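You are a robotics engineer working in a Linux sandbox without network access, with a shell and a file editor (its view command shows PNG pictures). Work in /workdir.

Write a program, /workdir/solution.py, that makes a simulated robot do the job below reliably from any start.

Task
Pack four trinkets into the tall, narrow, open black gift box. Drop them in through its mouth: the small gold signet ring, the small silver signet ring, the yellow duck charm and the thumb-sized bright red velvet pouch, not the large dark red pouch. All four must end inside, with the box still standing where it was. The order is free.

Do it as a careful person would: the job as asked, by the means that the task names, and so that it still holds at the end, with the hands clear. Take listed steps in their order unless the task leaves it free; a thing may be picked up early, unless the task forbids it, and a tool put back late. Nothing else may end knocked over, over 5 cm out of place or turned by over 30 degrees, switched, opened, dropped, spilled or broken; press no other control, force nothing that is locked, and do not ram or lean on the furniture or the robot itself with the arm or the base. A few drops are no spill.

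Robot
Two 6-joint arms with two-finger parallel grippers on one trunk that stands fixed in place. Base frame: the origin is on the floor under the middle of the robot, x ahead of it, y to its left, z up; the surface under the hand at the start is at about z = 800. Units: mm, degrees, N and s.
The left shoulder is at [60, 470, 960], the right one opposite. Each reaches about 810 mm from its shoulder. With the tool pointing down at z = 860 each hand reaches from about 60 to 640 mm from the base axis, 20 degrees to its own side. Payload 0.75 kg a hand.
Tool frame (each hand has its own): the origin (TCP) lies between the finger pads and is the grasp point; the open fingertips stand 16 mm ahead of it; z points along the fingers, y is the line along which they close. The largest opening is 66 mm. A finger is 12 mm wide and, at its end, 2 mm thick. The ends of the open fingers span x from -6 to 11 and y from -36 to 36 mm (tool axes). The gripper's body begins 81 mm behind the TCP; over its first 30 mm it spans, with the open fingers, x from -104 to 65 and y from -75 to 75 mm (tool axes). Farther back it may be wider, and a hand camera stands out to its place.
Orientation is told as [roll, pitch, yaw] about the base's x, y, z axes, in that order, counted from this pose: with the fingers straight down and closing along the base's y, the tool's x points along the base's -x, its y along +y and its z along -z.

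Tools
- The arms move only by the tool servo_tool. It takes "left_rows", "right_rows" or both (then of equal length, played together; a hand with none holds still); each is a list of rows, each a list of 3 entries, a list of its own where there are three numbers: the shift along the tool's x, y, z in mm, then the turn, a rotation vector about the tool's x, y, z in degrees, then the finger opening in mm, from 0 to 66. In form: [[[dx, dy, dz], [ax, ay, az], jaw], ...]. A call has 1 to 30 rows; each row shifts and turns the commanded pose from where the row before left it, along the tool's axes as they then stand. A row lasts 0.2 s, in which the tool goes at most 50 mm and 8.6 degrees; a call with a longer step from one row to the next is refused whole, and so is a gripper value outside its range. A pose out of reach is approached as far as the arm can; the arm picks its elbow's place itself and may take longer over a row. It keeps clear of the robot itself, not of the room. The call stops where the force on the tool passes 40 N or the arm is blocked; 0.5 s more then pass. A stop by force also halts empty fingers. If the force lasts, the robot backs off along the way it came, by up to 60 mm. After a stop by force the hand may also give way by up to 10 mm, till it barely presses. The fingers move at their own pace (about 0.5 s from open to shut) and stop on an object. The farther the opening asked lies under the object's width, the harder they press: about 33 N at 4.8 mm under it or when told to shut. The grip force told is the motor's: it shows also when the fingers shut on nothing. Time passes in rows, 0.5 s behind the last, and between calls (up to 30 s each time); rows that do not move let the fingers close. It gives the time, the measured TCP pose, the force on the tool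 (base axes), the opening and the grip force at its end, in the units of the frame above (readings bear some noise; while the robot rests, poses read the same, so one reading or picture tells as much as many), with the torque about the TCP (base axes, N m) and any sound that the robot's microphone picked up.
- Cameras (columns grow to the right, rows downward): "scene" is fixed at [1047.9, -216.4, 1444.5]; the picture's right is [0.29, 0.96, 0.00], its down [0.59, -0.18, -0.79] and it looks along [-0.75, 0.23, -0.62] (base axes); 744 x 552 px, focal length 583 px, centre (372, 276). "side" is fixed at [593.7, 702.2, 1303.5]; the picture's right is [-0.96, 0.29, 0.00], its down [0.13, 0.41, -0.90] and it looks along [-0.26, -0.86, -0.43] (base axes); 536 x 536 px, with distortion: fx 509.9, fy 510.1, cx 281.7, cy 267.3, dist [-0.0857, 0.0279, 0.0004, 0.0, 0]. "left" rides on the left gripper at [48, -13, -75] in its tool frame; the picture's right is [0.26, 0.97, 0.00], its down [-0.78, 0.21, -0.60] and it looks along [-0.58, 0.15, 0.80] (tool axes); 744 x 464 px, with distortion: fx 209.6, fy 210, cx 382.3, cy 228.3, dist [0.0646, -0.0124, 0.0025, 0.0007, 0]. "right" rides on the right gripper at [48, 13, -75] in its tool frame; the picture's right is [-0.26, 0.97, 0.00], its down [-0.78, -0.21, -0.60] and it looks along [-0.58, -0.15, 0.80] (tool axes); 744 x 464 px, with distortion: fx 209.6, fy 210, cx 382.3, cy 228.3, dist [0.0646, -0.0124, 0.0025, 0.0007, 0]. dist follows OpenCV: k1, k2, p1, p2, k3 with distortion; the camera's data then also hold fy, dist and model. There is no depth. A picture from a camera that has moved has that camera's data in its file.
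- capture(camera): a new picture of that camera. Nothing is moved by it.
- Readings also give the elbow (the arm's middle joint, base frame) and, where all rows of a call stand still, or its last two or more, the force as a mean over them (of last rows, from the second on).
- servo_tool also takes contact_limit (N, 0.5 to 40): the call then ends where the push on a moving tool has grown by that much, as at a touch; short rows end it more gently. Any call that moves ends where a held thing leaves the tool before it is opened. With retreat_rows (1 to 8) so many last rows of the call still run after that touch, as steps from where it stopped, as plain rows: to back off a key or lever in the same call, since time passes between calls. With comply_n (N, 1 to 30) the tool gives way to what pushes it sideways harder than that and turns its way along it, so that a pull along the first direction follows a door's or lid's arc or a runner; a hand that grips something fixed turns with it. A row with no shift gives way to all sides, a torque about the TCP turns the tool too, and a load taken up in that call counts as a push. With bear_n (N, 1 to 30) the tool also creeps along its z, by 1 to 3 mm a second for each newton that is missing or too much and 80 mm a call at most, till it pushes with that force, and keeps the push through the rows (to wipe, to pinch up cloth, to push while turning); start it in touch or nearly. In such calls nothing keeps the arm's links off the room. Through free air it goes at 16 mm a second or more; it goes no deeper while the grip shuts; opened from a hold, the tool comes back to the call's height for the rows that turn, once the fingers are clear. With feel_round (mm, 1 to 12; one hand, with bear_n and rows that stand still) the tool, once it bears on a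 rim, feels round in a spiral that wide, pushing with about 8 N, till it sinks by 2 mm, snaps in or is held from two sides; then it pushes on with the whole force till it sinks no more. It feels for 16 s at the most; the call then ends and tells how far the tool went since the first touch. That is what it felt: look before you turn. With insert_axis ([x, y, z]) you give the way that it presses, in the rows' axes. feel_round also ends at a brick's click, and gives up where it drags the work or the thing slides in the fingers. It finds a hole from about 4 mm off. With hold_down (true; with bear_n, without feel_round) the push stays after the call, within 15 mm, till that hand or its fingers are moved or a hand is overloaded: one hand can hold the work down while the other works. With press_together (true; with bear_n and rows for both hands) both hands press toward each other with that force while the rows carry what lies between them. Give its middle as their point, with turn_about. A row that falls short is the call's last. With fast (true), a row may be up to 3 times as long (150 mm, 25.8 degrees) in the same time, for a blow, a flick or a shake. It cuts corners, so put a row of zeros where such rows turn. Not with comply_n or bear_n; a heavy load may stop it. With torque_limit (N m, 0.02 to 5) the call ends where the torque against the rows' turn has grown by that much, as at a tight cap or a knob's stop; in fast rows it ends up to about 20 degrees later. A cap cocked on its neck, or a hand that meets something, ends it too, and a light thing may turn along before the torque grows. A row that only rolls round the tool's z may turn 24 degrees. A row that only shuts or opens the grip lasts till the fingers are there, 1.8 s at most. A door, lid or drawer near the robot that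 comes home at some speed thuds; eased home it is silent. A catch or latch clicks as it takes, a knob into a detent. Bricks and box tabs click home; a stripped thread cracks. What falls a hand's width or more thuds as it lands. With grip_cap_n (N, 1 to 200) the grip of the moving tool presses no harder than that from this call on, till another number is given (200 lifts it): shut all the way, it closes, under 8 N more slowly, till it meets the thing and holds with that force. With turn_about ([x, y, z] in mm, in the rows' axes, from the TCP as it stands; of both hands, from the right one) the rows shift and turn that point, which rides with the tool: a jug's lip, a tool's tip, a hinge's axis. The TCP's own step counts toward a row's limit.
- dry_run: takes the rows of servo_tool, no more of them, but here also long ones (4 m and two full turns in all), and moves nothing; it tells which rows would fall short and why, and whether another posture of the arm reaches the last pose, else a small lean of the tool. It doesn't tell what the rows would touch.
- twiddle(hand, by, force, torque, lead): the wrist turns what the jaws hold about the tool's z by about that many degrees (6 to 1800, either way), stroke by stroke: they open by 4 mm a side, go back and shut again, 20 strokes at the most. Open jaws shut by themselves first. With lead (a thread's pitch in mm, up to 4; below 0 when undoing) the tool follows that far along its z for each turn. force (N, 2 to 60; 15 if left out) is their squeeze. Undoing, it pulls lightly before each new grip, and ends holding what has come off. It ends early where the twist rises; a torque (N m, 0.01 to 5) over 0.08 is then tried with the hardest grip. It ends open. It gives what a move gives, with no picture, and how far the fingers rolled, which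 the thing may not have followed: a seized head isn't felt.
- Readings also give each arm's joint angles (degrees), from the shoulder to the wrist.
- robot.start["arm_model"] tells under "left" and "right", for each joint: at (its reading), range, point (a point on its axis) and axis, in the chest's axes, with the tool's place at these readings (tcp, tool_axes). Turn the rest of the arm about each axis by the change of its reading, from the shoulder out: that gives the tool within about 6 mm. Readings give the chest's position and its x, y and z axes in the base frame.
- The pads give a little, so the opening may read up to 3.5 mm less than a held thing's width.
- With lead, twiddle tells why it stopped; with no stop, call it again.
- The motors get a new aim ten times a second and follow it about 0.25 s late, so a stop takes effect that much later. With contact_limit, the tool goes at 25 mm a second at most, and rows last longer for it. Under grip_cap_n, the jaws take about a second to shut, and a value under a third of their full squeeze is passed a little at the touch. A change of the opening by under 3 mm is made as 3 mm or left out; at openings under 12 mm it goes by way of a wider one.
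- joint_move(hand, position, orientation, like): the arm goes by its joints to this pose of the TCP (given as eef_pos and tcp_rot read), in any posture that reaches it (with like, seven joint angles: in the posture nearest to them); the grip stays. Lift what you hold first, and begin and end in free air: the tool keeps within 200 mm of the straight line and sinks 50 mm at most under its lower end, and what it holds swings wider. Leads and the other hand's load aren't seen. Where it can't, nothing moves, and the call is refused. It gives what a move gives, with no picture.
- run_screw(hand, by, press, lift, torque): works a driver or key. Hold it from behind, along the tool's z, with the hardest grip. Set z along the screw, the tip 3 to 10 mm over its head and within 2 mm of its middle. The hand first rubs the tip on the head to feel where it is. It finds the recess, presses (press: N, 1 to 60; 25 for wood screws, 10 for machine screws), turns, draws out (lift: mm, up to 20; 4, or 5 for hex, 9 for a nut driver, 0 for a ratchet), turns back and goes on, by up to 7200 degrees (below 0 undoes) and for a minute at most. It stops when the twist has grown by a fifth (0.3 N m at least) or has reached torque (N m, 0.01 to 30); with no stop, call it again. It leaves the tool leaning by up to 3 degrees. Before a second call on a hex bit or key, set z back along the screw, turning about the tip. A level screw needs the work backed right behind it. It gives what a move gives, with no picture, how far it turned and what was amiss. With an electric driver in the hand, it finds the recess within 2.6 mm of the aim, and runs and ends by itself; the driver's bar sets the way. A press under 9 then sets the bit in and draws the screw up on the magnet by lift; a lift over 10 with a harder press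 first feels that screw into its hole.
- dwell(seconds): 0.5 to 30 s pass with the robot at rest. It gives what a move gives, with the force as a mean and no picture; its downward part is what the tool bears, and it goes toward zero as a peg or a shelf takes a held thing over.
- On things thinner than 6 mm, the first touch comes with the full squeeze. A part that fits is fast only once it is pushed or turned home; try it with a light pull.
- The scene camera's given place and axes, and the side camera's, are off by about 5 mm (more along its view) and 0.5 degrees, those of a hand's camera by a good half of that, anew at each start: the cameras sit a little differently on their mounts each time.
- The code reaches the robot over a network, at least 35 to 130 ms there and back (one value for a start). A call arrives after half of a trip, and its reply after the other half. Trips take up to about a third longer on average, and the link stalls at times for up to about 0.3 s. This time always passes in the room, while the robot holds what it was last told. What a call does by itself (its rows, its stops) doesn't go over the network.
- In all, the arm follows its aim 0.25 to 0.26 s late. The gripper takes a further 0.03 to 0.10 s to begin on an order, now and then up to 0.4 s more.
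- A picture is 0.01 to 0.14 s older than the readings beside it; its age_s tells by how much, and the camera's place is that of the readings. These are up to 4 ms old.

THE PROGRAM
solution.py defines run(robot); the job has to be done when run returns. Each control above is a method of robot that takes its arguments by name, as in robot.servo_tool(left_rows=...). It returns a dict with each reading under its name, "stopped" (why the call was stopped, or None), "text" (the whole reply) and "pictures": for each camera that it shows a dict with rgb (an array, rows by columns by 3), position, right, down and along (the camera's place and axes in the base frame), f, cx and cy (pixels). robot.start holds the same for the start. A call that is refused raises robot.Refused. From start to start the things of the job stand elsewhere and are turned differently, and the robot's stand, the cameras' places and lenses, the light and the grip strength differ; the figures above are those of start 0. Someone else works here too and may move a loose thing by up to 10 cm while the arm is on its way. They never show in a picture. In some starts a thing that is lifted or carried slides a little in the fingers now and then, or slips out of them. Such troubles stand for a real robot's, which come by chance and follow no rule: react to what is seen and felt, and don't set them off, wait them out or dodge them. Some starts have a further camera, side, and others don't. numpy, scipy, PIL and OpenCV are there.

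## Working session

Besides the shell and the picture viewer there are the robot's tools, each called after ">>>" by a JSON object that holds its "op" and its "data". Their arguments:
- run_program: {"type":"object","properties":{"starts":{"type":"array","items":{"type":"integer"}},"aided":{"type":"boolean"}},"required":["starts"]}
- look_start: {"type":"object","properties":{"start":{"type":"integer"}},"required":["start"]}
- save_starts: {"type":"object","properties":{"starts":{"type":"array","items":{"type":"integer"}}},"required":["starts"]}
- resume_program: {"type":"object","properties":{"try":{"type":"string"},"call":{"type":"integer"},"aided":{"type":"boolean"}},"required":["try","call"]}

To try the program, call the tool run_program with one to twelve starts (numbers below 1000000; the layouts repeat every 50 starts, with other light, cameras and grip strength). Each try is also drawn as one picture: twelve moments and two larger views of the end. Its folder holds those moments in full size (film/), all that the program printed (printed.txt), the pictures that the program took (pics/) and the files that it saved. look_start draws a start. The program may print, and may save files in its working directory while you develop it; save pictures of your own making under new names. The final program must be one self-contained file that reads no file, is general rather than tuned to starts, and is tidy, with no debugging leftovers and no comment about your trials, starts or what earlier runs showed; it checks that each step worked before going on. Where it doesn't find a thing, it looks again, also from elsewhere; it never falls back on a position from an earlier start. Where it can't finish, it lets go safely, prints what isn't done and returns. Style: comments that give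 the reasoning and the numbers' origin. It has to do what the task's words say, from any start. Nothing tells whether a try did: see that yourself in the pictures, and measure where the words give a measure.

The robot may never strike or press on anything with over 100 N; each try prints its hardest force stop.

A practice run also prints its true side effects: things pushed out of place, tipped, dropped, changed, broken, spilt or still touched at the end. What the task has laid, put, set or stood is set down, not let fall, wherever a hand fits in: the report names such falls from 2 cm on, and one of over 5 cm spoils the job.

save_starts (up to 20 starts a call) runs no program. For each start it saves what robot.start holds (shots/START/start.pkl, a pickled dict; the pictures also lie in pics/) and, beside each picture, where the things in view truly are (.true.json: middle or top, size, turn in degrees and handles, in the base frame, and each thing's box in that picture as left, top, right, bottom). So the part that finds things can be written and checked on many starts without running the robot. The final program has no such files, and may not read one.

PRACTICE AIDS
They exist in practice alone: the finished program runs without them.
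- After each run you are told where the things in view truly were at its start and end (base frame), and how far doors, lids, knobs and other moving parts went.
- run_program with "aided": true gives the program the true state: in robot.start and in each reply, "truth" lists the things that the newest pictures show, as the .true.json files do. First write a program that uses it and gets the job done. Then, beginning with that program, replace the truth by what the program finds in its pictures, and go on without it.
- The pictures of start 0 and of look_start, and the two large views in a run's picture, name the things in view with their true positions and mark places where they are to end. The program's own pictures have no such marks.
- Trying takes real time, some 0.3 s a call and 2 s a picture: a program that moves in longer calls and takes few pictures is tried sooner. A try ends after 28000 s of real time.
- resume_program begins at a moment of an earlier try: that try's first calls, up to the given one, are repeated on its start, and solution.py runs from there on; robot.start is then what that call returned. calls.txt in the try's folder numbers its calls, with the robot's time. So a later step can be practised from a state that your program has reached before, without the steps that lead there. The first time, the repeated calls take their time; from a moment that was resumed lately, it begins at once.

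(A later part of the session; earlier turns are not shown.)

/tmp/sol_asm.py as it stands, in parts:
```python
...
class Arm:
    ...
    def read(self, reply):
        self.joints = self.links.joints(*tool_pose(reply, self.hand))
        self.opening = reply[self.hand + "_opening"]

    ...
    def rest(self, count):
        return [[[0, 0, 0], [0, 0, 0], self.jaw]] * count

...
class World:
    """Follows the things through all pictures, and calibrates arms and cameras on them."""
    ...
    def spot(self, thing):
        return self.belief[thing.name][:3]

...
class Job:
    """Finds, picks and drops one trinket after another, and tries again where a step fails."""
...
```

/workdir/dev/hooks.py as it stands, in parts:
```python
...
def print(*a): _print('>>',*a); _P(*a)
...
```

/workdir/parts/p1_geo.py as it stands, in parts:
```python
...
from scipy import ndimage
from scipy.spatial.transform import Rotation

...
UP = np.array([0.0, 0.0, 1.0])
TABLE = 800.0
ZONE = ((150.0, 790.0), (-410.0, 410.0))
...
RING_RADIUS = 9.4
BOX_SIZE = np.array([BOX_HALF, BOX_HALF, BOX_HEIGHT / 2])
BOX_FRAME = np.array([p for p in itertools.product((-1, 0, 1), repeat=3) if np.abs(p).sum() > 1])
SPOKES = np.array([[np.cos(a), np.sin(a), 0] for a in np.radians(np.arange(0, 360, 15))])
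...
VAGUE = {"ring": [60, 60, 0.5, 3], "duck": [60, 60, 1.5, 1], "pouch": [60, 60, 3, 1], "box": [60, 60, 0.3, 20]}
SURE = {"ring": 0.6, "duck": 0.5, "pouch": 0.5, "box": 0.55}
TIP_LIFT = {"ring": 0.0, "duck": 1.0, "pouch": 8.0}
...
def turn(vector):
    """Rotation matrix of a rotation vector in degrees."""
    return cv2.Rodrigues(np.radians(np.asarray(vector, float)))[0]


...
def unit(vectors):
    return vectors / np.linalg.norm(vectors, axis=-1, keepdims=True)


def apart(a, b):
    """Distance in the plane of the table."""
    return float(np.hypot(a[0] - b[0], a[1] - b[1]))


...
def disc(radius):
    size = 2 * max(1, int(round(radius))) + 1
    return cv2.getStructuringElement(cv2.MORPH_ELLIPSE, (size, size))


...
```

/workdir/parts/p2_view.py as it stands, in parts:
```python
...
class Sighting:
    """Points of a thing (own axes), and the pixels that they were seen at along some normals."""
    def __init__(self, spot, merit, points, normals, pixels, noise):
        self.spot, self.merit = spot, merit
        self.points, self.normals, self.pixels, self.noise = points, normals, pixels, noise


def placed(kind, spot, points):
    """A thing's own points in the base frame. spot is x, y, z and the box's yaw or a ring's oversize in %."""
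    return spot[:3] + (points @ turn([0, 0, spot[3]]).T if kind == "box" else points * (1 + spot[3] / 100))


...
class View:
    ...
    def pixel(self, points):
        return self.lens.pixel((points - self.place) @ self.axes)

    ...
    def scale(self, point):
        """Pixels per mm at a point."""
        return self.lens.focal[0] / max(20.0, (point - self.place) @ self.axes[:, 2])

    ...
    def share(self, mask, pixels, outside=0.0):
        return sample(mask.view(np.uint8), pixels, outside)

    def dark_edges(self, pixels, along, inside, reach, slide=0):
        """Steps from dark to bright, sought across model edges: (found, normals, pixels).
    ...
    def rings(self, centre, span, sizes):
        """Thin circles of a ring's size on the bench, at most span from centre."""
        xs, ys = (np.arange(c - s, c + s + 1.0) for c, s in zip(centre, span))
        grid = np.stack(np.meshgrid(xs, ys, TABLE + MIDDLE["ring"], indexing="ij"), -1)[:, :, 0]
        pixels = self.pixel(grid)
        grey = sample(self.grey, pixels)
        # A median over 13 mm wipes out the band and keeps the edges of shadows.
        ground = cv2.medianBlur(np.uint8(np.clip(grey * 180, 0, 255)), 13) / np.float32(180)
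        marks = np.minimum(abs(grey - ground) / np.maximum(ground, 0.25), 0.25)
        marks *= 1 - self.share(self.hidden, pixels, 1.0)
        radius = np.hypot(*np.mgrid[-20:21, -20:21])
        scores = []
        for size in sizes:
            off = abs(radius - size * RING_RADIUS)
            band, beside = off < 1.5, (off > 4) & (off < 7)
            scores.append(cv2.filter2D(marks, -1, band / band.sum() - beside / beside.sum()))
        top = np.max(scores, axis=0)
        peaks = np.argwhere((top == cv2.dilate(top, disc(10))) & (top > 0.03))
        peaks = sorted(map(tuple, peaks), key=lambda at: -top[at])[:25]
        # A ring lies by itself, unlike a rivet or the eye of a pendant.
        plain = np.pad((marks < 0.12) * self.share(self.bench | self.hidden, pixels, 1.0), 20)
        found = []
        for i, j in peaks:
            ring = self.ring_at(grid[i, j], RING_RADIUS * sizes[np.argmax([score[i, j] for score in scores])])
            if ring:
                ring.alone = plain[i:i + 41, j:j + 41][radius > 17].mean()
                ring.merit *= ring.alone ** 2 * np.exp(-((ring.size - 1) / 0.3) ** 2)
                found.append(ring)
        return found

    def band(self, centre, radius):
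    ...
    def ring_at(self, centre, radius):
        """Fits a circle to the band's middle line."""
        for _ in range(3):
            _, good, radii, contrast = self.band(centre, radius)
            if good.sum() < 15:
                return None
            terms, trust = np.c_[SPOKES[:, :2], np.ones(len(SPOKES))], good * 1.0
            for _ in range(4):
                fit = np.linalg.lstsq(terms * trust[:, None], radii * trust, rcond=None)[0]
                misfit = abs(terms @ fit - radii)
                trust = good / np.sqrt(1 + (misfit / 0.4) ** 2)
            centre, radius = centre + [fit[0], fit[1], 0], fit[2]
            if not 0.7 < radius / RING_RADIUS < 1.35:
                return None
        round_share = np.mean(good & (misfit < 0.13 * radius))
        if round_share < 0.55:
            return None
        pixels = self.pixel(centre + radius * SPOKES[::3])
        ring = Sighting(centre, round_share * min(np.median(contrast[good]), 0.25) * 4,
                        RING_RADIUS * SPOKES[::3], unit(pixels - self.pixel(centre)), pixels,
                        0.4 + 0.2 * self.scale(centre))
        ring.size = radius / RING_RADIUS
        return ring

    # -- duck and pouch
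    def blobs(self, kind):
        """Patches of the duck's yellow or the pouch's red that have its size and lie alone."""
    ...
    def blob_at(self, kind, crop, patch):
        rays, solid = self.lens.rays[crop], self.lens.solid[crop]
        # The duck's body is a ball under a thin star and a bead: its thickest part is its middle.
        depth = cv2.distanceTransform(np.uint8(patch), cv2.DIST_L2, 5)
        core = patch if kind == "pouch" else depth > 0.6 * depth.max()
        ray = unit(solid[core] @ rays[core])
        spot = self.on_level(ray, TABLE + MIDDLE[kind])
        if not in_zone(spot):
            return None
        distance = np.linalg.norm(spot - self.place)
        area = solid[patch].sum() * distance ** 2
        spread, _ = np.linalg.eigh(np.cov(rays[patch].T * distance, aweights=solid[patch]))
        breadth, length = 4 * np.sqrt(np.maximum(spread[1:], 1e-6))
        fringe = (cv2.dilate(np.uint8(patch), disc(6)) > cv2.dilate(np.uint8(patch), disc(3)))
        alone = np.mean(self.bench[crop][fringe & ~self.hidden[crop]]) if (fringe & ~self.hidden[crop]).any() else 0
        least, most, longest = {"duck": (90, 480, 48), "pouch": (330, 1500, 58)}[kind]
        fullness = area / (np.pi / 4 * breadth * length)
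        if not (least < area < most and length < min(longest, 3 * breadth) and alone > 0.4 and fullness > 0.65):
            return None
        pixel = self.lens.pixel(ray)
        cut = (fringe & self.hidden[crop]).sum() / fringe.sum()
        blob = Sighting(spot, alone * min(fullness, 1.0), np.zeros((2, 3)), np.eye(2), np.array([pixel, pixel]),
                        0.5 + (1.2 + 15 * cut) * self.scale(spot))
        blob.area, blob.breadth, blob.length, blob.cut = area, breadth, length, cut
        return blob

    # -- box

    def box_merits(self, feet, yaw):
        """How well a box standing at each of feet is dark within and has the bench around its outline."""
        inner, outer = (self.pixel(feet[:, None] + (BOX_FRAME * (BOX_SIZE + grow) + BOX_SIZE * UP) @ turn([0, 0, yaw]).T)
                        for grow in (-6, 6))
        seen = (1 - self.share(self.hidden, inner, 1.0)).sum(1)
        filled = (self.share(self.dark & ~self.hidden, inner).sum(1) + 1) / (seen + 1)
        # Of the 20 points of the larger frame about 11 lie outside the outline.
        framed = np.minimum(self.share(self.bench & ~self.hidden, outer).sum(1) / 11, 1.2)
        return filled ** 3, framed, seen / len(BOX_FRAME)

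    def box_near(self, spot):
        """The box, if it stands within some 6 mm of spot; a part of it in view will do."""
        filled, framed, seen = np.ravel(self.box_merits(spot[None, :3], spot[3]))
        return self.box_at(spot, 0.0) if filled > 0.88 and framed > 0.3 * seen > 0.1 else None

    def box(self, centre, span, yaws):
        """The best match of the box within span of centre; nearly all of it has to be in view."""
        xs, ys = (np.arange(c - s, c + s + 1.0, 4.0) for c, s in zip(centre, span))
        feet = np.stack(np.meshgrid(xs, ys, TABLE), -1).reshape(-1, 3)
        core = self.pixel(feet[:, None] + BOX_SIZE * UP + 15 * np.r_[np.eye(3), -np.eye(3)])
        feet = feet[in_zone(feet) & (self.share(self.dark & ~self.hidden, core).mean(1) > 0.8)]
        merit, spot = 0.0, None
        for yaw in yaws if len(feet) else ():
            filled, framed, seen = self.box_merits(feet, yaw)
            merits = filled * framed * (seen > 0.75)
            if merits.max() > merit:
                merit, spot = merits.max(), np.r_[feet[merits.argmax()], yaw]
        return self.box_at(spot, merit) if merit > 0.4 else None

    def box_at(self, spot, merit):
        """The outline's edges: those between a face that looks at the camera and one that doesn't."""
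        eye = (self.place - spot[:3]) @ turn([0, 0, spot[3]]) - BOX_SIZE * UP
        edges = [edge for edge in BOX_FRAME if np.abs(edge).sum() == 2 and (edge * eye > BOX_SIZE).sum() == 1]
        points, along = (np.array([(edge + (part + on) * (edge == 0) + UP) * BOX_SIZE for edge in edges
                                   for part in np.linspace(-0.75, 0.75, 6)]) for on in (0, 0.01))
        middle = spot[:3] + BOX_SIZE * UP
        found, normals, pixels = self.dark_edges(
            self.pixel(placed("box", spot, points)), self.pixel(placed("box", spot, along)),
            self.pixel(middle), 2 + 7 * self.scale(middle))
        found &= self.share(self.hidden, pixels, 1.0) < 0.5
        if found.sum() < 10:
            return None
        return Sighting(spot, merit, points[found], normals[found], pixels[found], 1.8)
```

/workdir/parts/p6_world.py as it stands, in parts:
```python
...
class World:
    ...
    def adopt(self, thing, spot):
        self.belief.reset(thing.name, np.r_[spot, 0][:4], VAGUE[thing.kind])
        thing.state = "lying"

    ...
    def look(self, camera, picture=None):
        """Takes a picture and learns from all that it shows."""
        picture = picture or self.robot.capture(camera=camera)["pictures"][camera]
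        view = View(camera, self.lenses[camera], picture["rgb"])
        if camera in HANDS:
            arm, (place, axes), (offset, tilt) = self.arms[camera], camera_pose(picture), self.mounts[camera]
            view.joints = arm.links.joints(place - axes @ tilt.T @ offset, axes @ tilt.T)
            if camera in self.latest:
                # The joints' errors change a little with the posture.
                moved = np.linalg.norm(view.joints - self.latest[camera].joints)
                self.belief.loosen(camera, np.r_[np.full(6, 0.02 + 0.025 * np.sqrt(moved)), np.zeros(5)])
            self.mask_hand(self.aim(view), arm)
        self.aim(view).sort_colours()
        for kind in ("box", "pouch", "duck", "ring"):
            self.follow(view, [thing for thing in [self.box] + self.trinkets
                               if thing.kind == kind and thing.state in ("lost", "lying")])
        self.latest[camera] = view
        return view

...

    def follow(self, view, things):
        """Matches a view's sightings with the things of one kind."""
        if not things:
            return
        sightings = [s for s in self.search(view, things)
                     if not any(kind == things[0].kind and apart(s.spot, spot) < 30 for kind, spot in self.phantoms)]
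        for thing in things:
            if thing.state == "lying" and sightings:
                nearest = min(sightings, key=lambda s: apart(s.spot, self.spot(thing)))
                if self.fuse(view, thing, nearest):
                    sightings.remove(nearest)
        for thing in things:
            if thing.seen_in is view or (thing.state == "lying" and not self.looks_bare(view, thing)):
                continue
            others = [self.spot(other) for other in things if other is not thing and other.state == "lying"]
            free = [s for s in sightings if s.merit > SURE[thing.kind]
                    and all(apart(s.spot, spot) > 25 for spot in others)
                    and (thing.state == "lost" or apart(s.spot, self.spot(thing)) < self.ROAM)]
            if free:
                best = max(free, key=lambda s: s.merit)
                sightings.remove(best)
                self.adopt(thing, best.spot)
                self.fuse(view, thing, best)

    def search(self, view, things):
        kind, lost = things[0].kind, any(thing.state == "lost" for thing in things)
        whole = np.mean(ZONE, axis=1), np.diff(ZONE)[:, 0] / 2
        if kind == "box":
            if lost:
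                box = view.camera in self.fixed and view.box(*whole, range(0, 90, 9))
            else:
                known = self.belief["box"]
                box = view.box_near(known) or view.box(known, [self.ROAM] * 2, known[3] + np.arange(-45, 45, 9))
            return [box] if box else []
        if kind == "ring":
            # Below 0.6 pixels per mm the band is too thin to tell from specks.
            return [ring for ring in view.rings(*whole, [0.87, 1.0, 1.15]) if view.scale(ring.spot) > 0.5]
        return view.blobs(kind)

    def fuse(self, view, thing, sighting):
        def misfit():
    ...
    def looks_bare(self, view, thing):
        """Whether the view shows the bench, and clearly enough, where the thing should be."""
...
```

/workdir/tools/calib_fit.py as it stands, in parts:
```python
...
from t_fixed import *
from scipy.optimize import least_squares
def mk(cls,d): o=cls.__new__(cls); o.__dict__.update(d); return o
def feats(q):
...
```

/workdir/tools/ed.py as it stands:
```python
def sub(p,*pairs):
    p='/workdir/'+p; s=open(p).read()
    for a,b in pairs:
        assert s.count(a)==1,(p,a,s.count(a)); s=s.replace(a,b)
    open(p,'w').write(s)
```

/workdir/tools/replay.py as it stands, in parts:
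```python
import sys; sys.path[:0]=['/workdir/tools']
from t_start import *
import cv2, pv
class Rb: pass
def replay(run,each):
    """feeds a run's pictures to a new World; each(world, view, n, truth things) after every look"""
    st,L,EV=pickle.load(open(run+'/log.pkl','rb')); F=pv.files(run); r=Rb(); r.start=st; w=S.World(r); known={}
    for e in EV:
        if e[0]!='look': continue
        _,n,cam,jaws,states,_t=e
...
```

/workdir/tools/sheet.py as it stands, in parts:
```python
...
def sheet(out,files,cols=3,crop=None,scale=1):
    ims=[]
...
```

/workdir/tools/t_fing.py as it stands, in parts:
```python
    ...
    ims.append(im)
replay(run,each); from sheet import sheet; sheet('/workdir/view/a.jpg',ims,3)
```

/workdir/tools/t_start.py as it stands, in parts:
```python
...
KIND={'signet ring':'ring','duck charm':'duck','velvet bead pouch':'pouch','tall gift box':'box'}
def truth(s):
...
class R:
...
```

```bash
cd /workdir && cat > tools/t_dbg.py <<'EOF'
import sys; sys.path[:0]=['/workdir/tools']
from t_start import *
s=int(sys.argv[1]); kinds=sys.argv[2].split(',')
T=truth(s)
for t in T: print(t['name'],t['centre'],t.get('turn'))
_search=S.World.search
def search(w,view,things):
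    r=_search(w,view,things)
    if things[0].kind in kinds: print(view.camera,things[0].kind,[(x.spot[:4].round(),round(float(x.merit),2)) for x in r if x.merit>0.1 or things[0].kind=='box'])
    return r
S.World.search=search
_fuse=S.World.fuse
def fuse(w,view,thing,s_):
    ok=_fuse(w,view,thing,s_)
    if thing.kind in kinds: print('   fuse',thing.name,s_.spot,ok,w.belief[thing.name])
    return ok
S.World.fuse=fuse
j=S.Job(R(s))
EOF
python3 tools/t_dbg.py 4 box; python3 tools/t_dbg.py 14 ring,box,pouch,duck; python3 tools/t_dbg.py 18 box; ls shots/4/pics
```

```text
signet ring [368.0, 82.0, 803.0] None
tall gift box [411.0, -102.0, 838.0] None
signet ring [490.0, -47.0, 803.0] None
duck charm [598.0, 102.0, 817.0] None
velvet bead pouch [528.0, -261.0, 818.0] None
scene box [(array([638., -58., 800.,   0.]), 1.2)]
   fuse box [638. -58. 800.   0.] True [642.6 -60.8 800.    0.1]
side box []
left box []
right box []
signet ring [425.0, -36.0, 803.0] None
tall gift box [494.0, -160.0, 838.0] None
signet ring [370.0, -41.0, 803.0] None
duck charm [545.0, 77.0, 817.0] None
velvet bead pouch [540.0, -284.0, 818.0] None
scene box [(array([ 494., -174.,  800.,   54.]), 1.2)]
   fuse box [ 494. -174.  800.   54.] True [ 494.8 -167.9  800.    60.6]
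scene pouch [(array([ 540., -294.,  818.]), 0.99)]
   fuse pouch [ 539.6 -293.7  818. ] True [ 539.6 -293.7  818.     0. ]
scene duck [(array([547.,  70., 808.]), 0.91)]
   fuse duck [547.1  70.4 808. ] True [547.1  70.4 808.    0. ]
scene ring [(array([427., -41., 803.]), 1.0), (array([373., -45., 803.]), 0.92), (array([ 734., -303.,  803.]), 0.46)]
   fuse first ring [426.8 -41.5 803. ] True [427.  -41.1 803.    0.7]
   fuse second ring [372.7 -45.  803. ] True [373.1 -44.4 803.    0.5]
side box [(array([ 495., -167.,  800.,   61.]), 0.0)]
   fuse box [ 495.2 -167.2  800.    60.7] True [ 494.2 -162.3  800.    60.8]
side pouch [(array([ 540., -289.,  818.]), 0.97)]
   fuse pouch [ 540.3 -288.7  818. ] True [ 540.4 -288.4  817.5    0. ]
side duck [(array([545.,  76., 808.]), 0.94)]
   fuse duck [545.4  75.7 808. ] True [547.2  74.7 808.1   0. ]
side ring [(array([373., -44., 803.]), 0.96)]
   fuse first ring [372.8 -44.3 803. ] False [427.7 -37.2 803.    0.6]
   fuse second ring [372.8 -44.3 803. ] True [372.  -40.6 802.8   0.1]
left box []
left pouch []
left duck [(array([557.,  73., 808.]), 0.93)]
   fuse duck [557.   73.5 808. ] True [546.6  76.  808.3   0. ]
left ring [(array([369., -38., 803.]), 0.75)]
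   fuse first ring [369.1 -37.9 803. ] False [426.6 -36.8 803.    0.7]
   fuse second ring [369.1 -37.9 803. ] True [371.9 -40.5 802.8   0. ]
right box [(array([ 496., -185.,  800.,   88.]), 0.94)]
   fuse box [ 496.5 -184.5  800.    88. ] True [ 493.1 -166.6  800.1   62. ]
right pouch [(array([ 518., -278.,  818.]), 0.99)]
   fuse pouch [ 518.4 -277.9  818. ] False [ 538.5 -291.9  817.5    0. ]
right duck []
right ring [(array([398., -18., 803.]), 0.99), (array([451., -23., 803.]), 1.0)]
   fuse first ring [451.2 -22.9 803. ] False [423.4 -41.8 803.    0.7]
   fuse second ring [398.2 -18.2 803. ] False [369.1 -46.1 802.8   0.1]
   fuse first ring [451.2 -22.9 803. ] True [451.7 -22.  803.   -0.6]
   fuse second ring [398.2 -18.2 803. ] True [398.8 -15.6 803.   -1.1]
signet ring [324.0, 212.0, 803.0] None
tall gift box [423.0, 63.0, 838.0] None
signet ring [397.0, -104.0, 803.0] None
duck charm [561.0, 270.0, 817.0] None
velvet bead pouch [500.0, 27.0, 818.0] None
scene box [(array([426.,  70., 800.,  45.]), 1.2)]
   fuse box [426.  70. 800.  45.] True [426.2  75.4 800.   61. ]
side box [(array([424.,  74., 800.,  61.]), 0.0)]
   fuse box [424.4  74.2 800.   61.2] True [422.3  71.6 800.   63.1]
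left box [(array([417.,  79., 800.,  18.]), 0.69)]
   fuse box [416.7  78.9 800.   18.3] False [419.7  69.9 800.   63.3]
   fuse box [416.7  78.9 800.   18.3] True [426.7  75.8 800.   20.4]
right box []
000_left.json
000_left.png
000_left.true.json
000_right.json
000_right.png
000_right.true.json
000_scene.json
000_scene.png
000_scene.true.json
000_side.json
000_side.png
000_side.true.json
```

View /workdir/shots/4/pics/000_scene.png

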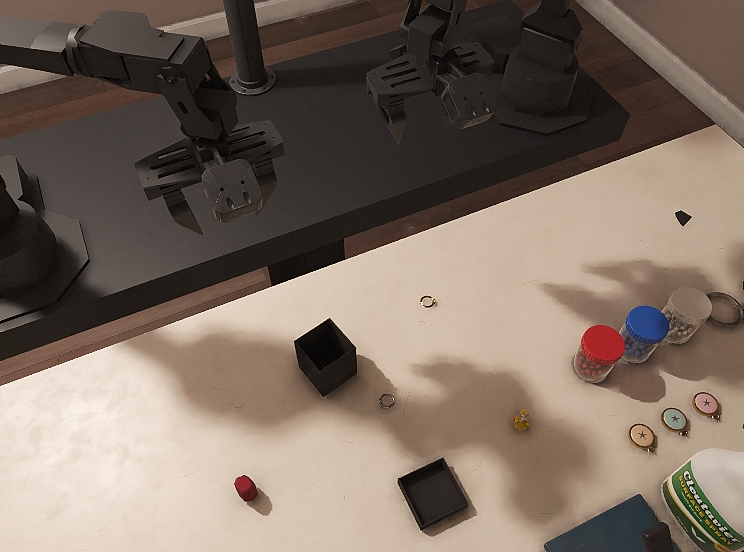

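```bash
cd /workdir && python3 - <<'EOF'
import sys; sys.path.insert(0,'tools')
s=open('parts/p2_view.py').read()
i=s.index('    # -- box')
s=s[:i]+'''    # -- box

    def boxes(self, centre, span, yaws):
        """Boxes within span of centre: the places that are dark within and have the bench around."""
        xs, ys = (np.arange(c - s, c + s + 1.0, 5.0) for c, s in zip(centre, span))
        feet = np.stack(np.meshgrid(xs, ys, TABLE), -1).reshape(-1, 3)
        core = self.pixel(feet[:, None] + BOX_SIZE * UP + 15 * np.r_[np.eye(3), -np.eye(3)])
        feet = feet[self.share(self.dark & ~self.hidden, core).mean(1) > 0.6]
        guesses = []
        for yaw in yaws if len(feet) else ():
            inner, outer = (self.pixel(feet[:, None] + (BOX_FRAME * (BOX_SIZE + grow) + BOX_SIZE * UP)
                                       @ turn([0, 0, yaw]).T) for grow in (-5, 5))
            scores = (self.share(self.dark | self.hidden, inner, 1.0).mean(1) ** 3
                      * self.share(self.bench & ~self.dark & ~self.hidden, outer).mean(1))
            guesses += [(scores[i], np.r_[feet[i], yaw]) for i in np.flatnonzero(scores > 0.15)]
        starts = []
        for _, guess in sorted(guesses, key=lambda pair: -pair[0])[:300]:
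            if len(starts) < 8 and all(np.linalg.norm(guess - start) > 20 for start in starts):
                starts.append(guess)
        return [box for box in map(self.box_at, starts) if box]

    def box_edges(self, spot, reach):
        """The outline lies between a face that looks at the camera and one that doesn't.

        Gives its points (own axes), and the picture's edges within reach mm of them.
        """
        middle = spot[:3] + BOX_SIZE * UP
        eye = (self.place - middle) @ turn([0, 0, spot[3]])
        edges = [edge for edge in BOX_FRAME if np.abs(edge).sum() == 2 and (edge * eye > BOX_SIZE).sum() == 1]
        points, along = (np.array([(edge + (part + on) * (edge == 0) + UP) * BOX_SIZE for edge in edges
                                   for part in np.linspace(-0.8, 0.8, 6)]) for on in (0, 0.01))
        found, normals, pixels = self.dark_edges(
            self.pixel(placed("box", spot, points)), self.pixel(placed("box", spot, along)),
            self.pixel(middle), 2 + reach * self.scale(middle))
        return points, found & (self.share(self.hidden, pixels, 1.0) < 0.5), normals, pixels

    def box_at(self, spot):
        """Fits the box's outline from spot on. The merit is the share of it that then lies on an edge."""
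        for reach in (8, 5, 3):
            points, found, normals, pixels = self.box_edges(spot, reach)
            if found.sum() < 10:
                return None
            noise = 0.7 + self.scale(spot[:3] + BOX_SIZE * UP)

            def misfit(change):
                moved = placed("box", spot + np.insert(change, 2, 0), points)
                return np.r_[((self.pixel(moved) - pixels) * normals).sum(1)[found] / noise, change / 10]

            fit = least_squares(misfit, np.zeros(3), loss="cauchy", diff_step=0.01, max_nfev=8)
            spot = spot + np.insert(fit.x, 2, 0)
        merit = np.exp(-fit.fun[:-3] ** 2 / 2).sum() / len(points)
        return Sighting(spot, merit, points[found], normals[found], pixels[found], 1.8)
'''
open('parts/p2_view.py','w').write(s)
from ed import sub
sub('parts/p1_geo.py',('from scipy.spatial','from scipy.optimize import least_squares\nfrom scipy.spatial'))
sub('parts/p6_world.py',('''            if lost:
                box = view.camera in self.fixed and view.box(*whole, range(0, 90, 9))
            else:
                known = self.belief["box"]
                box = view.box_near(known) or view.box(known, [self.ROAM] * 2, known[3] + np.arange(-45, 45, 9))
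            return [box] if box else []
''','''            return view.boxes(*whole, range(0, 90, 9))
'''))
EOF
cat > tools/t_box2.py <<'EOF'
import sys; sys.path[:0]=['/workdir/tools']
from t_start import *
rows=[]
for s in range(40):
    T=[t for t in truth(s) if 'gift box' in t['name']][0]
    r=R(s); w=S.World(r); msg=f'{s:2d} {T["centre"][:2]}'
    for cam,pic in r.start['pictures'].items():
        w.follow=lambda *a:None
        v=w.look(cam,pic); t0=time.time()
        bs=v.boxes(np.mean(S.ZONE,axis=1),np.diff(S.ZONE)[:,0]/2,range(0,90,9)); dt=time.time()-t0
        good=[b for b in bs if S.apart(b.spot,T['centre'])<45]; bad=[b for b in bs if S.apart(b.spot,T['centre'])>=45]
        g=max(good,key=lambda b:b.merit) if good else None
        msg+=f' | {cam[:2]} '+(f'{g.merit:.2f} e{S.apart(g.spot,T["centre"]):2.0f} y{g.spot[3]%90:2.0f}' if g else '     -      ')+f' bad {max([b.merit for b in bad],default=0):.2f}'
    print(msg,f'{dt:.2f}')
EOF
python3 tools/t_box2.py
```

```text
 0 [405.0, 30.0] | sc 0.92 e14 y32 bad 0.00 | ri      -       bad 0.37 | le      -       bad 0.21 | si 0.96 e11 y33 bad 0.36 0.27
 1 [429.0, -60.0] | sc 0.92 e 4 y75 bad 0.50 | ri 0.61 e16 y81 bad 0.32 | le 0.40 e11 y75 bad 0.26 | si 0.99 e 4 y76 bad 0.00 0.20
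 2 [422.0, 160.0] | sc 0.96 e13 y24 bad 0.57 | ri      -       bad 0.54 | le 0.61 e21 y21 bad 0.31 | si 0.97 e 2 y24 bad 0.46 0.28
 3 [345.0, 152.0] | sc 0.96 e14 y12 bad 0.00 | ri 0.60 e11 y 9 bad 0.00 | le 0.87 e 8 y10 bad 0.49 | si 0.96 e 8 y12 bad 0.00 0.17
 4 [411.0, -102.0] | sc 0.99 e 2 y14 bad 0.50 | ri 0.72 e17 y12 bad 0.00 | le      -       bad 0.26 | si 0.97 e 2 y14 bad 0.00 0.26
 5 [385.0, -98.0] | sc 0.90 e 5 y58 bad 0.00 | ri 0.74 e26 y51 bad 0.35 | le      -       bad 0.36 | si 0.90 e14 y56 bad 0.00 0.18
 6 [493.0, 27.0] | sc 0.98 e 5 y62 bad 0.26 | ri      -       bad 0.34 | le      -       bad 0.31 | si 0.93 e12 y63 bad 0.00 0.26
 7 [456.0, -111.0] | sc 0.87 e 7 y70 bad 0.54 | ri      -       bad 0.00 | le      -       bad 0.34 | si 0.97 e13 y67 bad 0.00 0.20
 8 [544.0, 3.0] | sc 0.99 e12 y64 bad 0.48 | ri      -       bad 0.32 | le      -       bad 0.34 | si 0.95 e 8 y62 bad 0.00 0.30
 9 [482.0, 21.0] | sc 0.96 e 5 y85 bad 0.48 | ri      -       bad 0.41 | le 0.72 e17 y88 bad 0.32 | si 0.98 e 7 y85 bad 0.00 0.21
10 [444.0, -163.0] | sc 0.98 e14 y38 bad 0.00 | ri 0.69 e11 y40 bad 0.00 | le      -       bad 0.39 | si 0.97 e 3 y37 bad 0.00 0.24
11 [420.0, 40.0] | sc 0.98 e10 y41 bad 0.40 | ri      -       bad 0.33 | le 0.56 e16 y43 bad 0.32 | si 0.98 e17 y41 bad 0.00 0.29
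12 [364.0, -24.0] | sc 0.92 e 8 y90 bad 0.00 | ri 0.69 e12 y 1 bad 0.00 | le      -       bad 0.30 | si 0.95 e 3 y89 bad 0.00 0.24
13 [426.0, 98.0] | sc 0.93 e12 y61 bad 0.43 | ri      -       bad 0.33 | le      -       bad 0.33 | si 0.89 e 4 y59 bad 0.00 0.29
14 [494.0, -160.0] | sc 0.98 e 8 y60 bad 0.48 | ri 0.65 e19 y60 bad 0.00 | le      -       bad 0.50 | si 0.96 e 6 y61 bad 0.00 0.25
15 [493.0, 51.0] | sc 0.98 e 3 y24 bad 0.43 | ri      -       bad 0.42 | le 0.91 e10 y23 bad 0.27 | si 0.99 e11 y24 bad 0.00 0.25
16 [420.0, -29.0] | sc 0.99 e14 y87 bad 0.33 | ri 0.49 e30 y87 bad 0.00 | le      -       bad 0.50 | si 0.84 e23 y85 bad 0.00 0.21
17 [411.0, 27.0] | sc 0.96 e 8 y78 bad 0.00 | ri      -       bad 0.36 | le      -       bad 0.31 | si 0.98 e10 y79 bad 0.00 0.25
18 [423.0, 63.0] | sc 0.97 e 5 y67 bad 0.00 | ri      -       bad 0.39 | le 0.41 e19 y62 bad 0.31 | si 0.93 e 5 y68 bad 0.00 0.26
19 [470.0, -55.0] | sc 0.92 e 7 y62 bad 0.00 | ri      -       bad 0.26 | le      -       bad 0.34 | si 0.90 e12 y63 bad 0.00 0.33
20 [401.0, 29.0] | sc 0.93 e 8 y85 bad 0.44 | ri 0.69 e13 y80 bad 0.31 | le 0.41 e10 y86 bad 0.00 | si 0.98 e 6 y87 bad 0.00 0.22
21 [443.0, -48.0] | sc 0.96 e17 y83 bad 0.00 | ri      -       bad 0.30 | le      -       bad 0.35 | si 0.95 e 3 y82 bad 0.27 0.20
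22 [331.0, -38.0] | sc 0.96 e10 y58 bad 0.34 | ri 0.74 e15 y51 bad 0.32 | le 0.51 e23 y56 bad 0.51 | si 0.86 e13 y57 bad 0.00 0.23
23 [432.0, -9.0] | sc 0.91 e 2 y78 bad 0.45 | ri 0.45 e34 y76 bad 0.00 | le      -       bad 0.39 | si 0.89 e 1 y79 bad 0.00 0.16
24 [471.0, -40.0] | sc 0.98 e 4 y22 bad 0.21 | ri      -       bad 0.41 | le      -       bad 0.40 | si 0.95 e29 y22 bad 0.00 0.27
25 [412.0, -33.0] | sc 0.94 e 1 y 1 bad 0.24 | ri 0.42 e35 y 1 bad 0.00 | le      -       bad 0.38 | si 0.96 e 5 y 1 bad 0.00 0.27
26 [434.0, 0.0] | sc 0.98 e 7 y57 bad 0.57 | ri 0.61 e11 y58 bad 0.00 | le      -       bad 0.51 | si 0.87 e18 y57 bad 0.00 0.31
27 [360.0, -44.0] | sc 0.94 e 5 y40 bad 0.29 | ri 0.84 e12 y43 bad 0.00 | le 0.61 e 6 y45 bad 0.44 | si 0.98 e 6 y41 bad 0.00 0.21
28 [469.0, 33.0] | sc 0.96 e 4 y37 bad 0.00 | ri      -       bad 0.34 | le      -       bad 0.41 | si 0.98 e 7 y37 bad 0.00 0.20
29 [489.0, -74.0] | sc 0.97 e 4 y67 bad 0.00 | ri 0.58 e 3 y66 bad 0.37 | le      -       bad 0.24 | si 0.91 e18 y66 bad 0.00 0.29
30 [484.0, -101.0] | sc 0.85 e 6 y19 bad 0.32 | ri 0.75 e34 y16 bad 0.29 | le      -       bad 0.45 | si 0.87 e 1 y20 bad 0.00 0.30
31 [383.0, -38.0] | sc 0.99 e 5 y24 bad 0.31 | ri 0.53 e17 y28 bad 0.38 | le 0.69 e10 y24 bad 0.24 | si 0.98 e 4 y25 bad 0.00 0.30
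32 [488.0, 122.0] | sc 0.97 e 3 y41 bad 0.00 | ri      -       bad 0.35 | le      -       bad 0.34 | si 0.98 e 7 y40 bad 0.00 0.28
33 [417.0, -52.0] | sc 0.98 e 2 y49 bad 0.00 | ri      -       bad 0.26 | le      -       bad 0.48 | si 0.91 e 5 y50 bad 0.00 0.30
34 [376.0, -42.0] | sc 0.98 e20 y58 bad 0.50 | ri 0.61 e28 y57 bad 0.32 | le      -       bad 0.41 | si 0.90 e13 y59 bad 0.00 0.25
35 [307.0, 55.0] | sc 0.95 e 3 y38 bad 0.45 | ri 0.99 e10 y41 bad 0.00 | le      -       bad 0.35 | si 0.79 e 7 y38 bad 0.25 0.24
36 [312.0, 3.0] | sc 0.87 e10 y70 bad 0.00 | ri 0.59 e28 y75 bad 0.33 | le 0.56 e 1 y70 bad 0.52 | si 0.63 e10 y74 bad 0.00 0.27
37 [510.0, -13.0] | sc 0.99 e11 y42 bad 0.00 | ri      -       bad 0.31 | le      -       bad 0.24 | si 0.98 e 4 y42 bad 0.00 0.29
38 [438.0, -73.0] | sc 0.98 e16 y54 bad 0.35 | ri 0.59 e20 y52 bad 0.26 | le      -       bad 0.38 | si 0.98 e 2 y54 bad 0.00 0.31
39 [431.0, -32.0] | sc 0.98 e 8 y30 bad 0.26 | ri 0.85 e17 y32 bad 0.00 | le      -       bad 0.43 | si 0.95 e11 y29 bad 0.00 0.23
```

```bash
cd /workdir && python3 - <<'EOF'
import sys; sys.path.insert(0,'tools')
from ed import sub
sub('parts/p2_view.py',
(', loss="cauchy", diff_step=0.01, max_nfev=8)',', loss="cauchy", max_nfev=8)'),
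('''        # A ring lies by itself, unlike a rivet or the eye of a pendant.
        plain = np.pad((marks < 0.12) * self.share(self.bench | self.hidden, pixels, 1.0), 20)
        found = []
        for i, j in peaks:
            ring = self.ring_at(grid[i, j], RING_RADIUS * sizes[np.argmax([score[i, j] for score in scores])])
            if ring:
                ring.alone = plain[i:i + 41, j:j + 41][radius > 17].mean()
                ring.merit *= ring.alone ** 2 * np.exp(-((ring.size - 1) / 0.3) ** 2)
                found.append(ring)
        return found
''','''        # A ring lies by itself or beside the box, unlike a rivet or the eye of a pendant.
        plain = np.pad((marks < 0.12) * self.share(self.bench | self.dark | self.hidden, pixels, 1.0), 20)
        found = []
        for i, j in peaks:
            ring = self.ring_at(grid[i, j], RING_RADIUS * sizes[np.argmax([score[i, j] for score in scores])])
            if ring:
                ring.merit *= plain[i:i + 41, j:j + 41][radius > 17].mean() ** 2
                found.append(ring)
        return found
'''),
('''        ring = Sighting(centre, round_share * min(np.median(contrast[good]), 0.25) * 4,
                        RING_RADIUS * SPOKES[::3], unit(pixels - self.pixel(centre)), pixels,
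                        0.4 + 0.2 * self.scale(centre))
        ring.size = radius / RING_RADIUS
        return ring
''','''        merit = (round_share * min(4 * np.median(contrast[good]), 1.0)
                 * np.exp(-((radius / RING_RADIUS - 1) / 0.3) ** 2))
        return Sighting(centre, merit, RING_RADIUS * SPOKES[::3], unit(pixels - self.pixel(centre)), pixels,
                        0.4 + 0.2 * self.scale(centre))
'''),
('''        spread, _ = np.linalg.eigh(np.cov(rays[patch].T * distance, aweights=solid[patch]))
        breadth, length = 4 * np.sqrt(np.maximum(spread[1:], 1e-6))
        fringe = (cv2.dilate(np.uint8(patch), disc(6)) > cv2.dilate(np.uint8(patch), disc(3)))
        alone = np.mean(self.bench[crop][fringe & ~self.hidden[crop]]) if (fringe & ~self.hidden[crop]).any() else 0
        least, most, longest = {"duck": (90, 480, 48), "pouch": (330, 1500, 58)}[kind]
        fullness = area / (np.pi / 4 * breadth * length)
        if not (least < area < most and length < min(longest, 3 * breadth) and alone > 0.4 and fullness > 0.65):
            return None
        pixel = self.lens.pixel(ray)
        cut = (fringe & self.hidden[crop]).sum() / fringe.sum()
        blob = Sighting(spot, alone * min(fullness, 1.0), np.zeros((2, 3)), np.eye(2), np.array([pixel, pixel]),
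                        0.5 + (1.2 + 15 * cut) * self.scale(spot))
        blob.area, blob.breadth, blob.length, blob.cut = area, breadth, length, cut
        return blob
''','''        spread, lines = np.linalg.eigh(np.cov(rays[patch].T * distance, aweights=solid[patch]))
        breadth, length = 4 * np.sqrt(np.maximum(spread[1:], 1e-6))
        fullness = area / (np.pi / 4 * breadth * length)
        least, most, longest = {"duck": (90, 480, 48), "pouch": (330, 1500, 58)}[kind]
        if not (least < area < most and length < min(longest, 3 * breadth) and fullness > 0.65):
            return None
        # Around it there is the bench, or in part a finger or the box; what is packed has only the box.
        fringe = cv2.dilate(np.uint8(patch), disc(6)) > cv2.dilate(np.uint8(patch), disc(3))
        free = fringe & ~self.hidden[crop] & (self.bench[crop] | ~self.dark[crop])
        cut = 1 - free.sum() / fringe.sum()
        if cut > 0.7 or self.bench[crop][free].mean() < 0.4:
            return None
        pixel = self.lens.pixel(ray)
        blob = Sighting(spot, self.bench[crop][free].mean() * min(fullness, 1.0), np.zeros((2, 3)), np.eye(2),
                        np.array([pixel, pixel]), 0.5 + (1.2 + 15 * cut) * self.scale(spot))
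        blob.stretch = (length - breadth) * self.axes @ lines[:, 2]
        return blob
'''),
('''        self.points, self.normals, self.pixels, self.noise = points, normals, pixels, noise
''','''        self.points, self.normals, self.pixels, self.noise = points, normals, pixels, noise
        # Along its longest line, by as much as that is longer than it is broad.
        self.stretch = np.zeros(3)
'''))
sub('parts/p1_geo.py',('"box": 0.55}','"box": 0.68}'))
s=open('parts/p6_world.py').read()
i=s.index('    def follow('); j=s.index('    def fuse(')
s=s[:i]+'''    def follow(self, view, things):
        """Matches a view's sightings with the things of one kind."""
        if not things:
            return
        sightings = [s for s in self.sightings(view, things[0].kind) if s.merit > 0.1
                     and all(kind != things[0].kind or apart(s.spot, spot) > 30 for kind, spot in self.phantoms)]
        pairs = [(apart(s.spot, self.spot(thing)) - 30 * s.merit, thing, s)
                 for thing in things if thing.state == "lying" for s in sightings]
        for mismatch, thing, sighting in sorted(pairs, key=lambda pair: pair[0]):
            if mismatch < 40 and thing.seen_in is not view and sighting in sightings:
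                if self.fuse(view, thing, sighting):
                    sightings.remove(sighting)
        for thing in sorted(things, key=lambda thing: thing.state == "packed"):
            others = [other for other in things if other is not thing]
            free = [s for s in sightings if s.merit > SURE[thing.kind] and self.may_be_at(view, thing, others, s.spot)]
            if free:
                best = max(free, key=lambda s: s.merit)
                sightings.remove(best)
                self.adopt(thing, best.spot)
                self.fuse(view, thing, best)

    def may_be_at(self, view, thing, others, spot):
        """Whether a sighting that fits no known place can be this thing, found or moved."""
        lying = [other for other in others if other.state == "lying"]
        if thing.seen_in is view or any(apart(spot, self.spot(other)) < 20 for other in lying):
            return False
        if thing.state == "lying":
            return apart(spot, self.spot(thing)) < self.ROAM and self.looks_bare(view, thing)
        if thing.state == "packed":
            # It may have missed the mouth, if no other of its kind can be what lies there.
            return apart(spot, self.spot(self.box)) < self.ROAM and all(other.seen_in is view for other in lying)
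        return True

    def sightings(self, view, kind):
        whole = np.mean(ZONE, axis=1), np.diff(ZONE)[:, 0] / 2
        if kind == "ring":
            # Below half a pixel per mm the band is too thin to tell from specks.
            return [ring for ring in view.rings(*whole, [0.87, 1.0, 1.15]) if view.scale(ring.spot) > 0.5]
        if kind != "box":
            return view.blobs(kind)
        if self.box.state == "lost":
            return view.boxes(*whole, range(0, 90, 9))
        known = self.belief["box"]
        boxes = [box for box in [view.box_at(known)] if box and box.merit > 0.2]
        if not boxes or boxes[0].merit < 0.5:
            boxes += [box for box in view.boxes(known, [self.ROAM] * 2, known[3] + np.arange(-45, 45, 9))
                      if box.merit > 0.4]
        return boxes

'''+s[j:]
open('parts/p6_world.py','w').write(s)
sub('parts/p6_world.py',('''        for kind in ("box", "pouch", "duck", "ring"):
            self.follow(view, [thing for thing in [self.box] + self.trinkets
                               if thing.kind == kind and thing.state in ("lost", "lying")])
''','''        # The unmistakable colours come first: they set the camera's pose right for the rest.
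        for kind in ("pouch", "duck", "box", "ring"):
            self.follow(view, [thing for thing in [self.box] + self.trinkets
                               if thing.kind == kind and thing.state != "held"])
'''))
sub('tools/t_dbg.py',('''_search=S.World.search
def search(w,view,things):
    r=_search(w,view,things)
    if things[0].kind in kinds: print(view.camera,things[0].kind,[(x.spot[:4].round(),round(float(x.merit),2)) for x in r if x.merit>0.1 or things[0].kind=='box'])
    return r
S.World.search=search''','''_search=S.World.sightings
def search(w,view,kind):
    r=_search(w,view,kind)
    if kind in kinds: print(view.camera,kind,[(x.spot[:4].round(),round(float(x.merit),2)) for x in r if x.merit>0.1])
    return r
S.World.sightings=search'''))
EOF
python3 tools/t_start.py | cut -c1-80
cat > tools/t_false.py <<'EOF'
"""merits of true and false sightings over saved starts and aided runs"""
import sys; sys.path[:0]=['/workdir/tools']
from replay import *
import replay as RP
S=RP.S
cur=[]
_s=S.World.sightings
def sg(w,view,kind):
    r=_s(w,view,kind); cur.extend((kind,view,x) for x in r); return r
S.World.sightings=sg
true={k:[] for k in S.SURE}; false={k:[] for k in S.SURE}
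def take(tag,T):
    for kind,v,x in cur:
        d=min([S.apart(t['centre'],x.spot) for t in T if KIND[t['name']]==kind],default=999)
        (true if d<45 else false)[kind].append((round(float(x.merit),2),tag,v.camera,x.spot[:2].round().tolist(),round(float(v.scale(x.spot[:3])),1)))
    cur.clear()
if 'starts' in sys.argv:
  for s in range(40): S.Job(R(s)); take(s,truth(s))
for pat in sys.argv[1:]:
  for run in sorted(glob.glob(f'/workdir/runs/{pat}_*')):
    seen={}
    def each(w,v,n,T):
        for t in T: seen[tuple(t['centre'])]=t
        take(run[14:]+':%d'%n,list(seen.values()))
    replay(run,each)
for k in true:
    print(k,'true',len(true[k]),np.percentile([t[0] for t in true[k]],[1,5,25,50]).round(2).tolist(),'false',len(false[k]))
    for f in sorted(false[k],key=lambda f:-f[0])[:8]: print('    ',f)
EOF
python3 tools/t_false.py starts 008
```

```text
0 1.5s  box 1(ri) first 1(ri) secon 4(sc) duck 2(le) pouch 3(ri) [ 0.5 -0.1  0.3
1 1.3s  box 3(ri) first 2(le) secon 4(ri) duck 4(le) pouch 2(ri) [-0.6 -0.  -0.2
2 1.2s  box 4(le) first 3(le) secon 2(ri) duck 4(le) pouch 2(ri) [ 0.2 -0.3  0.1
3 1.3s  box 3(ri) first 4(le) secon 2(ri) duck 2(le) pouch 2(ri) [ 0.2 -0.3 -0.1
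4 1.2s  box 2(ri) first 1(si) secon 2(ri) duck 2(le) pouch 4(ri) [ 0.2  0.  -0. 
5 1.3s  box 0(ri) first 2(si) secon 1(le) duck 3(le) pouch 2(ri) [-0.4 -0.2 -0.2
6 1.3s  box 3(ri) first 4(ri) secon 5(si) duck 4(le) pouch 2(ri) [-0.   0.   0. 
7 1.2s  box 5(ri) first 5(ri) secon 4(ri) duck 4(le) pouch 5(ri) [ 1.1 -0.4  0. 
8 1.2s  box 6(si) first 5(ri) secon 7(ri) duck 4(le) pouch 6(ri) [-0.2 -0.3 -0.1
9 1.2s  box 2(le) first 2(ri) secon 3(ri) duck 2(le) pouch 3(ri) [-0.7 -0.3 -0.4
10 1.1s  box 7(ri) first 7(ri) secon 6(ri) duck 6(le) pouch 7(ri) [ 0.4 -0.1  0.
11 1.3s  box 5(le) first 6(ri) secon 5(ri) duck 3(le) pouch 4(si) [-0.1 -0.2 -0.
12 1.2s  box 3(ri) first 3(le) secon 3(ri) duck 2(le) pouch 3(ri) [ 0.3 -0.5 -0.
13 1.2s  box 4(le) first 4(le) secon 5(le) duck 5(le) pouch 4(ri) [ 0.2 -0.3  0.
14 1.2s  box 1(ri) first 2(ri) secon 4(ri) duck 2(le) pouch 1(ri) [ 0.2  0.1  0.
15 1.2s  box 2(le) first 2(ri) secon 3(ri) duck 1(le) pouch 4(ri) [ 0.1 -0.2 -0.
16 1.2s  box 5(ri) first 2(ri) secon 4(le) duck 4(le) pouch 5(ri) [-0.2 -0.2 -0.
17 1.2s  box 2(le) first 2(ri) secon 3(si) duck 1(le) pouch 2(ri) [-0.4 -0.4 -0.
18 1.2s  box 3(le) first 6(ri) secon 5(ri) duck 4(le) pouch 3(ri) [ 1.7 -0.6 -0.
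19 1.1s  box 3(si) first 2(le) secon 4(ri) duck 2(si) pouch 5(ri) [ 1.  -0.3 -0.
20 1.2s  box 2(ri) first 3(ri) secon 3(ri) duck 2(le) pouch 3(ri) [-0.1 -0.2 -0.
21 1.2s  box 4(ri) first 2(le) secon 2(ri) duck 3(le) pouch 6(ri) [ 0.3 -0.5 -0.
22 1.1s  box 3(ri) first 3(ri) secon 3(ri) duck 2(le) pouch 5(ri) [ 0.7 -0.1  0.
23 1.1s  box 5(ri) first 4(ri) secon 6(ri) duck 5(le) pouch 4(ri) [-0.4  0.  -0.
24 1.2s  box 3(si) first 4(le) secon 2(ri) duck 1(le) pouch 3(ri) [-0.4  0.2  0.
25 1.2s  box 3(ri) first 3(ri) secon 2(le) duck 2(le) pouch 2(ri) [ 0.4 -0.3 -0.
26 1.1s  box 4(ri) first 7(le) secon 2(si) duck 5(le) pouch 5(si) [ 0.1 -0.2 -0.
27 1.2s  box 3(ri) first 4(ri) secon 4(ri) duck 3(le) pouch 1(ri) [-0.6  0.1  0.
28 1.2s  box 2(le) first 2(ri) secon 2(ri) duck 5(le) pouch 3(si) [-0.6 -0.3 -0.
29 1.2s  box 0(ri) first 2(si) secon 1(ri) duck 1(le) pouch 1(ri) [ 0.2 -0.4  0.
30 1.1s  box 3(ri) first 4(ri) secon 6(ri) duck 3(le) pouch 3(ri) [-0.5 -0.  -0.
31 1.3s  box 1(ri) first 2(ri) secon 1(ri) duck 1(le) pouch 3(si) [-0.4 -0.1 -0.
32 1.2s  box 2(si) first 4(ri) secon 1(sc) duck 2(le) pouch 4(ri) [-0.3 -0.3 -0.
33 1.2s  box 2(ri) first 3(ri) secon 3(ri) duck 3(le) pouch 2(ri) [-0.1 -0.3 -0.
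34 1.3s  box 6(ri) first 7(le) secon 6(ri) duck 5(le) pouch 5(si) [-0.7  0.2  0.
35 1.1s  box 3(ri) first 2(ri) secon 5(ri) duck 3(le) pouch 5(ri) [ 0.3 -0.3 -0.
36 1.1s  box 1(ri) first 1(ri) secon 0(si) duck 1(le) pouch 1(ri) [ 0.3  0.   0.
37 1.2s  box 5(ri) first 7(si) secon 6(si) duck 4(le) pouch 5(ri) [-0.1  0.1  0.
38 1.2s  box 5(ri) first 7(ri) secon 7(ri) duck 5(le) pouch 5(le) [-1.1 -0.2 -0.
39 1.2s  box 2(ri) first 4(le) secon 2(ri) duck 4(le) pouch 3(ri) [-0.1  0.  -0.
ring true 393 [0.59, 0.68, 0.87, 0.95] false 90
     (0.55, 18, 'scene', [679.0, -194.0], 0.7)
     (0.55, '008_start18:0', 'scene', [679.0, -194.0], 0.7)
     (0.54, 1, 'scene', [736.0, -245.0], 0.7)
     (0.54, '008_start1:0', 'scene', [736.0, -245.0], 0.7)
     (0.52, '008_start18:144', 'right', [536.0, -27.0], 4.3)
     (0.51, 17, 'right', [228.0, -377.0], 0.7)
     (0.5, '008_start14:151', 'scene', [738.0, -292.0], 0.8)
     (0.5, '008_start18:5', 'scene', [683.0, -191.0], 0.7)
duck true 200 [0.66, 0.7, 0.86, 0.92] false 8
     (0.99, '008_start14:63', 'right', [636.0, 146.0], 0.7)
     (0.97, 29, 'left', [619.0, 78.0], 0.5)
     (0.94, 8, 'left', [719.0, 166.0], 0.4)
     (0.91, 11, 'right', [699.0, -402.0], 0.4)
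     (0.91, '008_start14:89', 'right', [600.0, 134.0], 1.1)
     (0.88, 13, 'side', [594.0, -374.0], 0.9)
     (0.82, 35, 'right', [551.0, -371.0], 0.4)
     (0.73, '008_start34:60', 'right', [703.0, 216.0], 0.5)
pouch true 235 [0.92, 0.97, 0.98, 0.99] false 19
     (0.99, 0, 'right', [624.0, -188.0], 0.4)
     (0.98, 25, 'right', [667.0, -153.0], 0.5)
     (0.95, '008_start14:10', 'right', [646.0, 325.0], 0.5)
     (0.95, '008_start14:15', 'right', [666.0, 358.0], 0.5)
     (0.94, 12, 'left', [608.0, 357.0], 0.4)
     (0.92, '008_start14:113', 'right', [688.0, -222.0], 0.8)
     (0.91, 9, 'right', [780.0, -33.0], 0.4)
     (0.91, 39, 'left', [566.0, 364.0], 0.5)
box true 638 [0.26, 0.31, 0.44, 0.62] false 61
     (0.57, 2, 'scene', [639.0, 47.0], 0.7)
     (0.57, 26, 'scene', [634.0, 35.0], 0.8)
     (0.57, '008_start2:0', 'scene', [639.0, 47.0], 0.7)
     (0.56, 2, 'scene', [640.0, 46.0], 0.7)
     (0.56, '008_start2:0', 'scene', [640.0, 46.0], 0.7)
     (0.54, 7, 'scene', [578.0, -55.0], 0.7)
     (0.51, 7, 'scene', [254.0, -193.0], 0.6)
     (0.51, 7, 'scene', [254.0, -193.0], 0.6)
```

```bash
cd /workdir && python3 - <<'EOF'
import re
s=open('tools/t_false.py').read()
s=s.replace("(true if d<45 else false)[kind].append((round(float(x.merit),2),tag,v.camera,x.spot[:2].round().tolist(),round(float(v.scale(x.spot[:3])),1)))",
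"""(true if d<45 else false)[kind].append((round(float(x.merit),2),tag,v.camera,x.spot[:2].round().tolist(),round(float(v.scale(x.spot[:3])),1)))
        if d>=45 and x.merit>0.45 and kind!='box':
            px=v.pixel(x.spot[:3]); r=int(max(24,30*v.scale(x.spot[:3]))); im=cv2.getRectSubPix(np.uint8(np.clip(v.rgb-1,0,255))[...,::-1].copy(),(2*r,2*r),(float(px[0]),float(px[1])))
            im=cv2.resize(im,(150,150),interpolation=cv2.INTER_CUBIC); cv2.putText(im,f'{kind} {x.merit:.2f} s{v.scale(x.spot[:3]):.1f}',(2,12),0,.4,(0,255,0),1); cv2.putText(im,f'{tag} {v.camera[:2]}',(2,145),0,.4,(0,255,0),1); CROPS.append((kind,-x.merit,im))""")
s=s.replace("cur=[]","cur=[]; CROPS=[]")
s+='''
from sheet import sheet
if CROPS: sheet('/workdir/view/a.jpg',[c[2] for c in sorted(CROPS,key=lambda c:c[:2])][:48],cols=8)
'''
open('tools/t_false.py','w').write(s)
EOF
python3 tools/t_false.py starts 008 | grep true
```

```text
ring true 393 [0.59, 0.68, 0.87, 0.95] false 90
duck true 200 [0.66, 0.7, 0.86, 0.92] false 8
pouch true 235 [0.92, 0.97, 0.98, 0.99] false 19
box true 638 [0.26, 0.31, 0.44, 0.62] false 61
```

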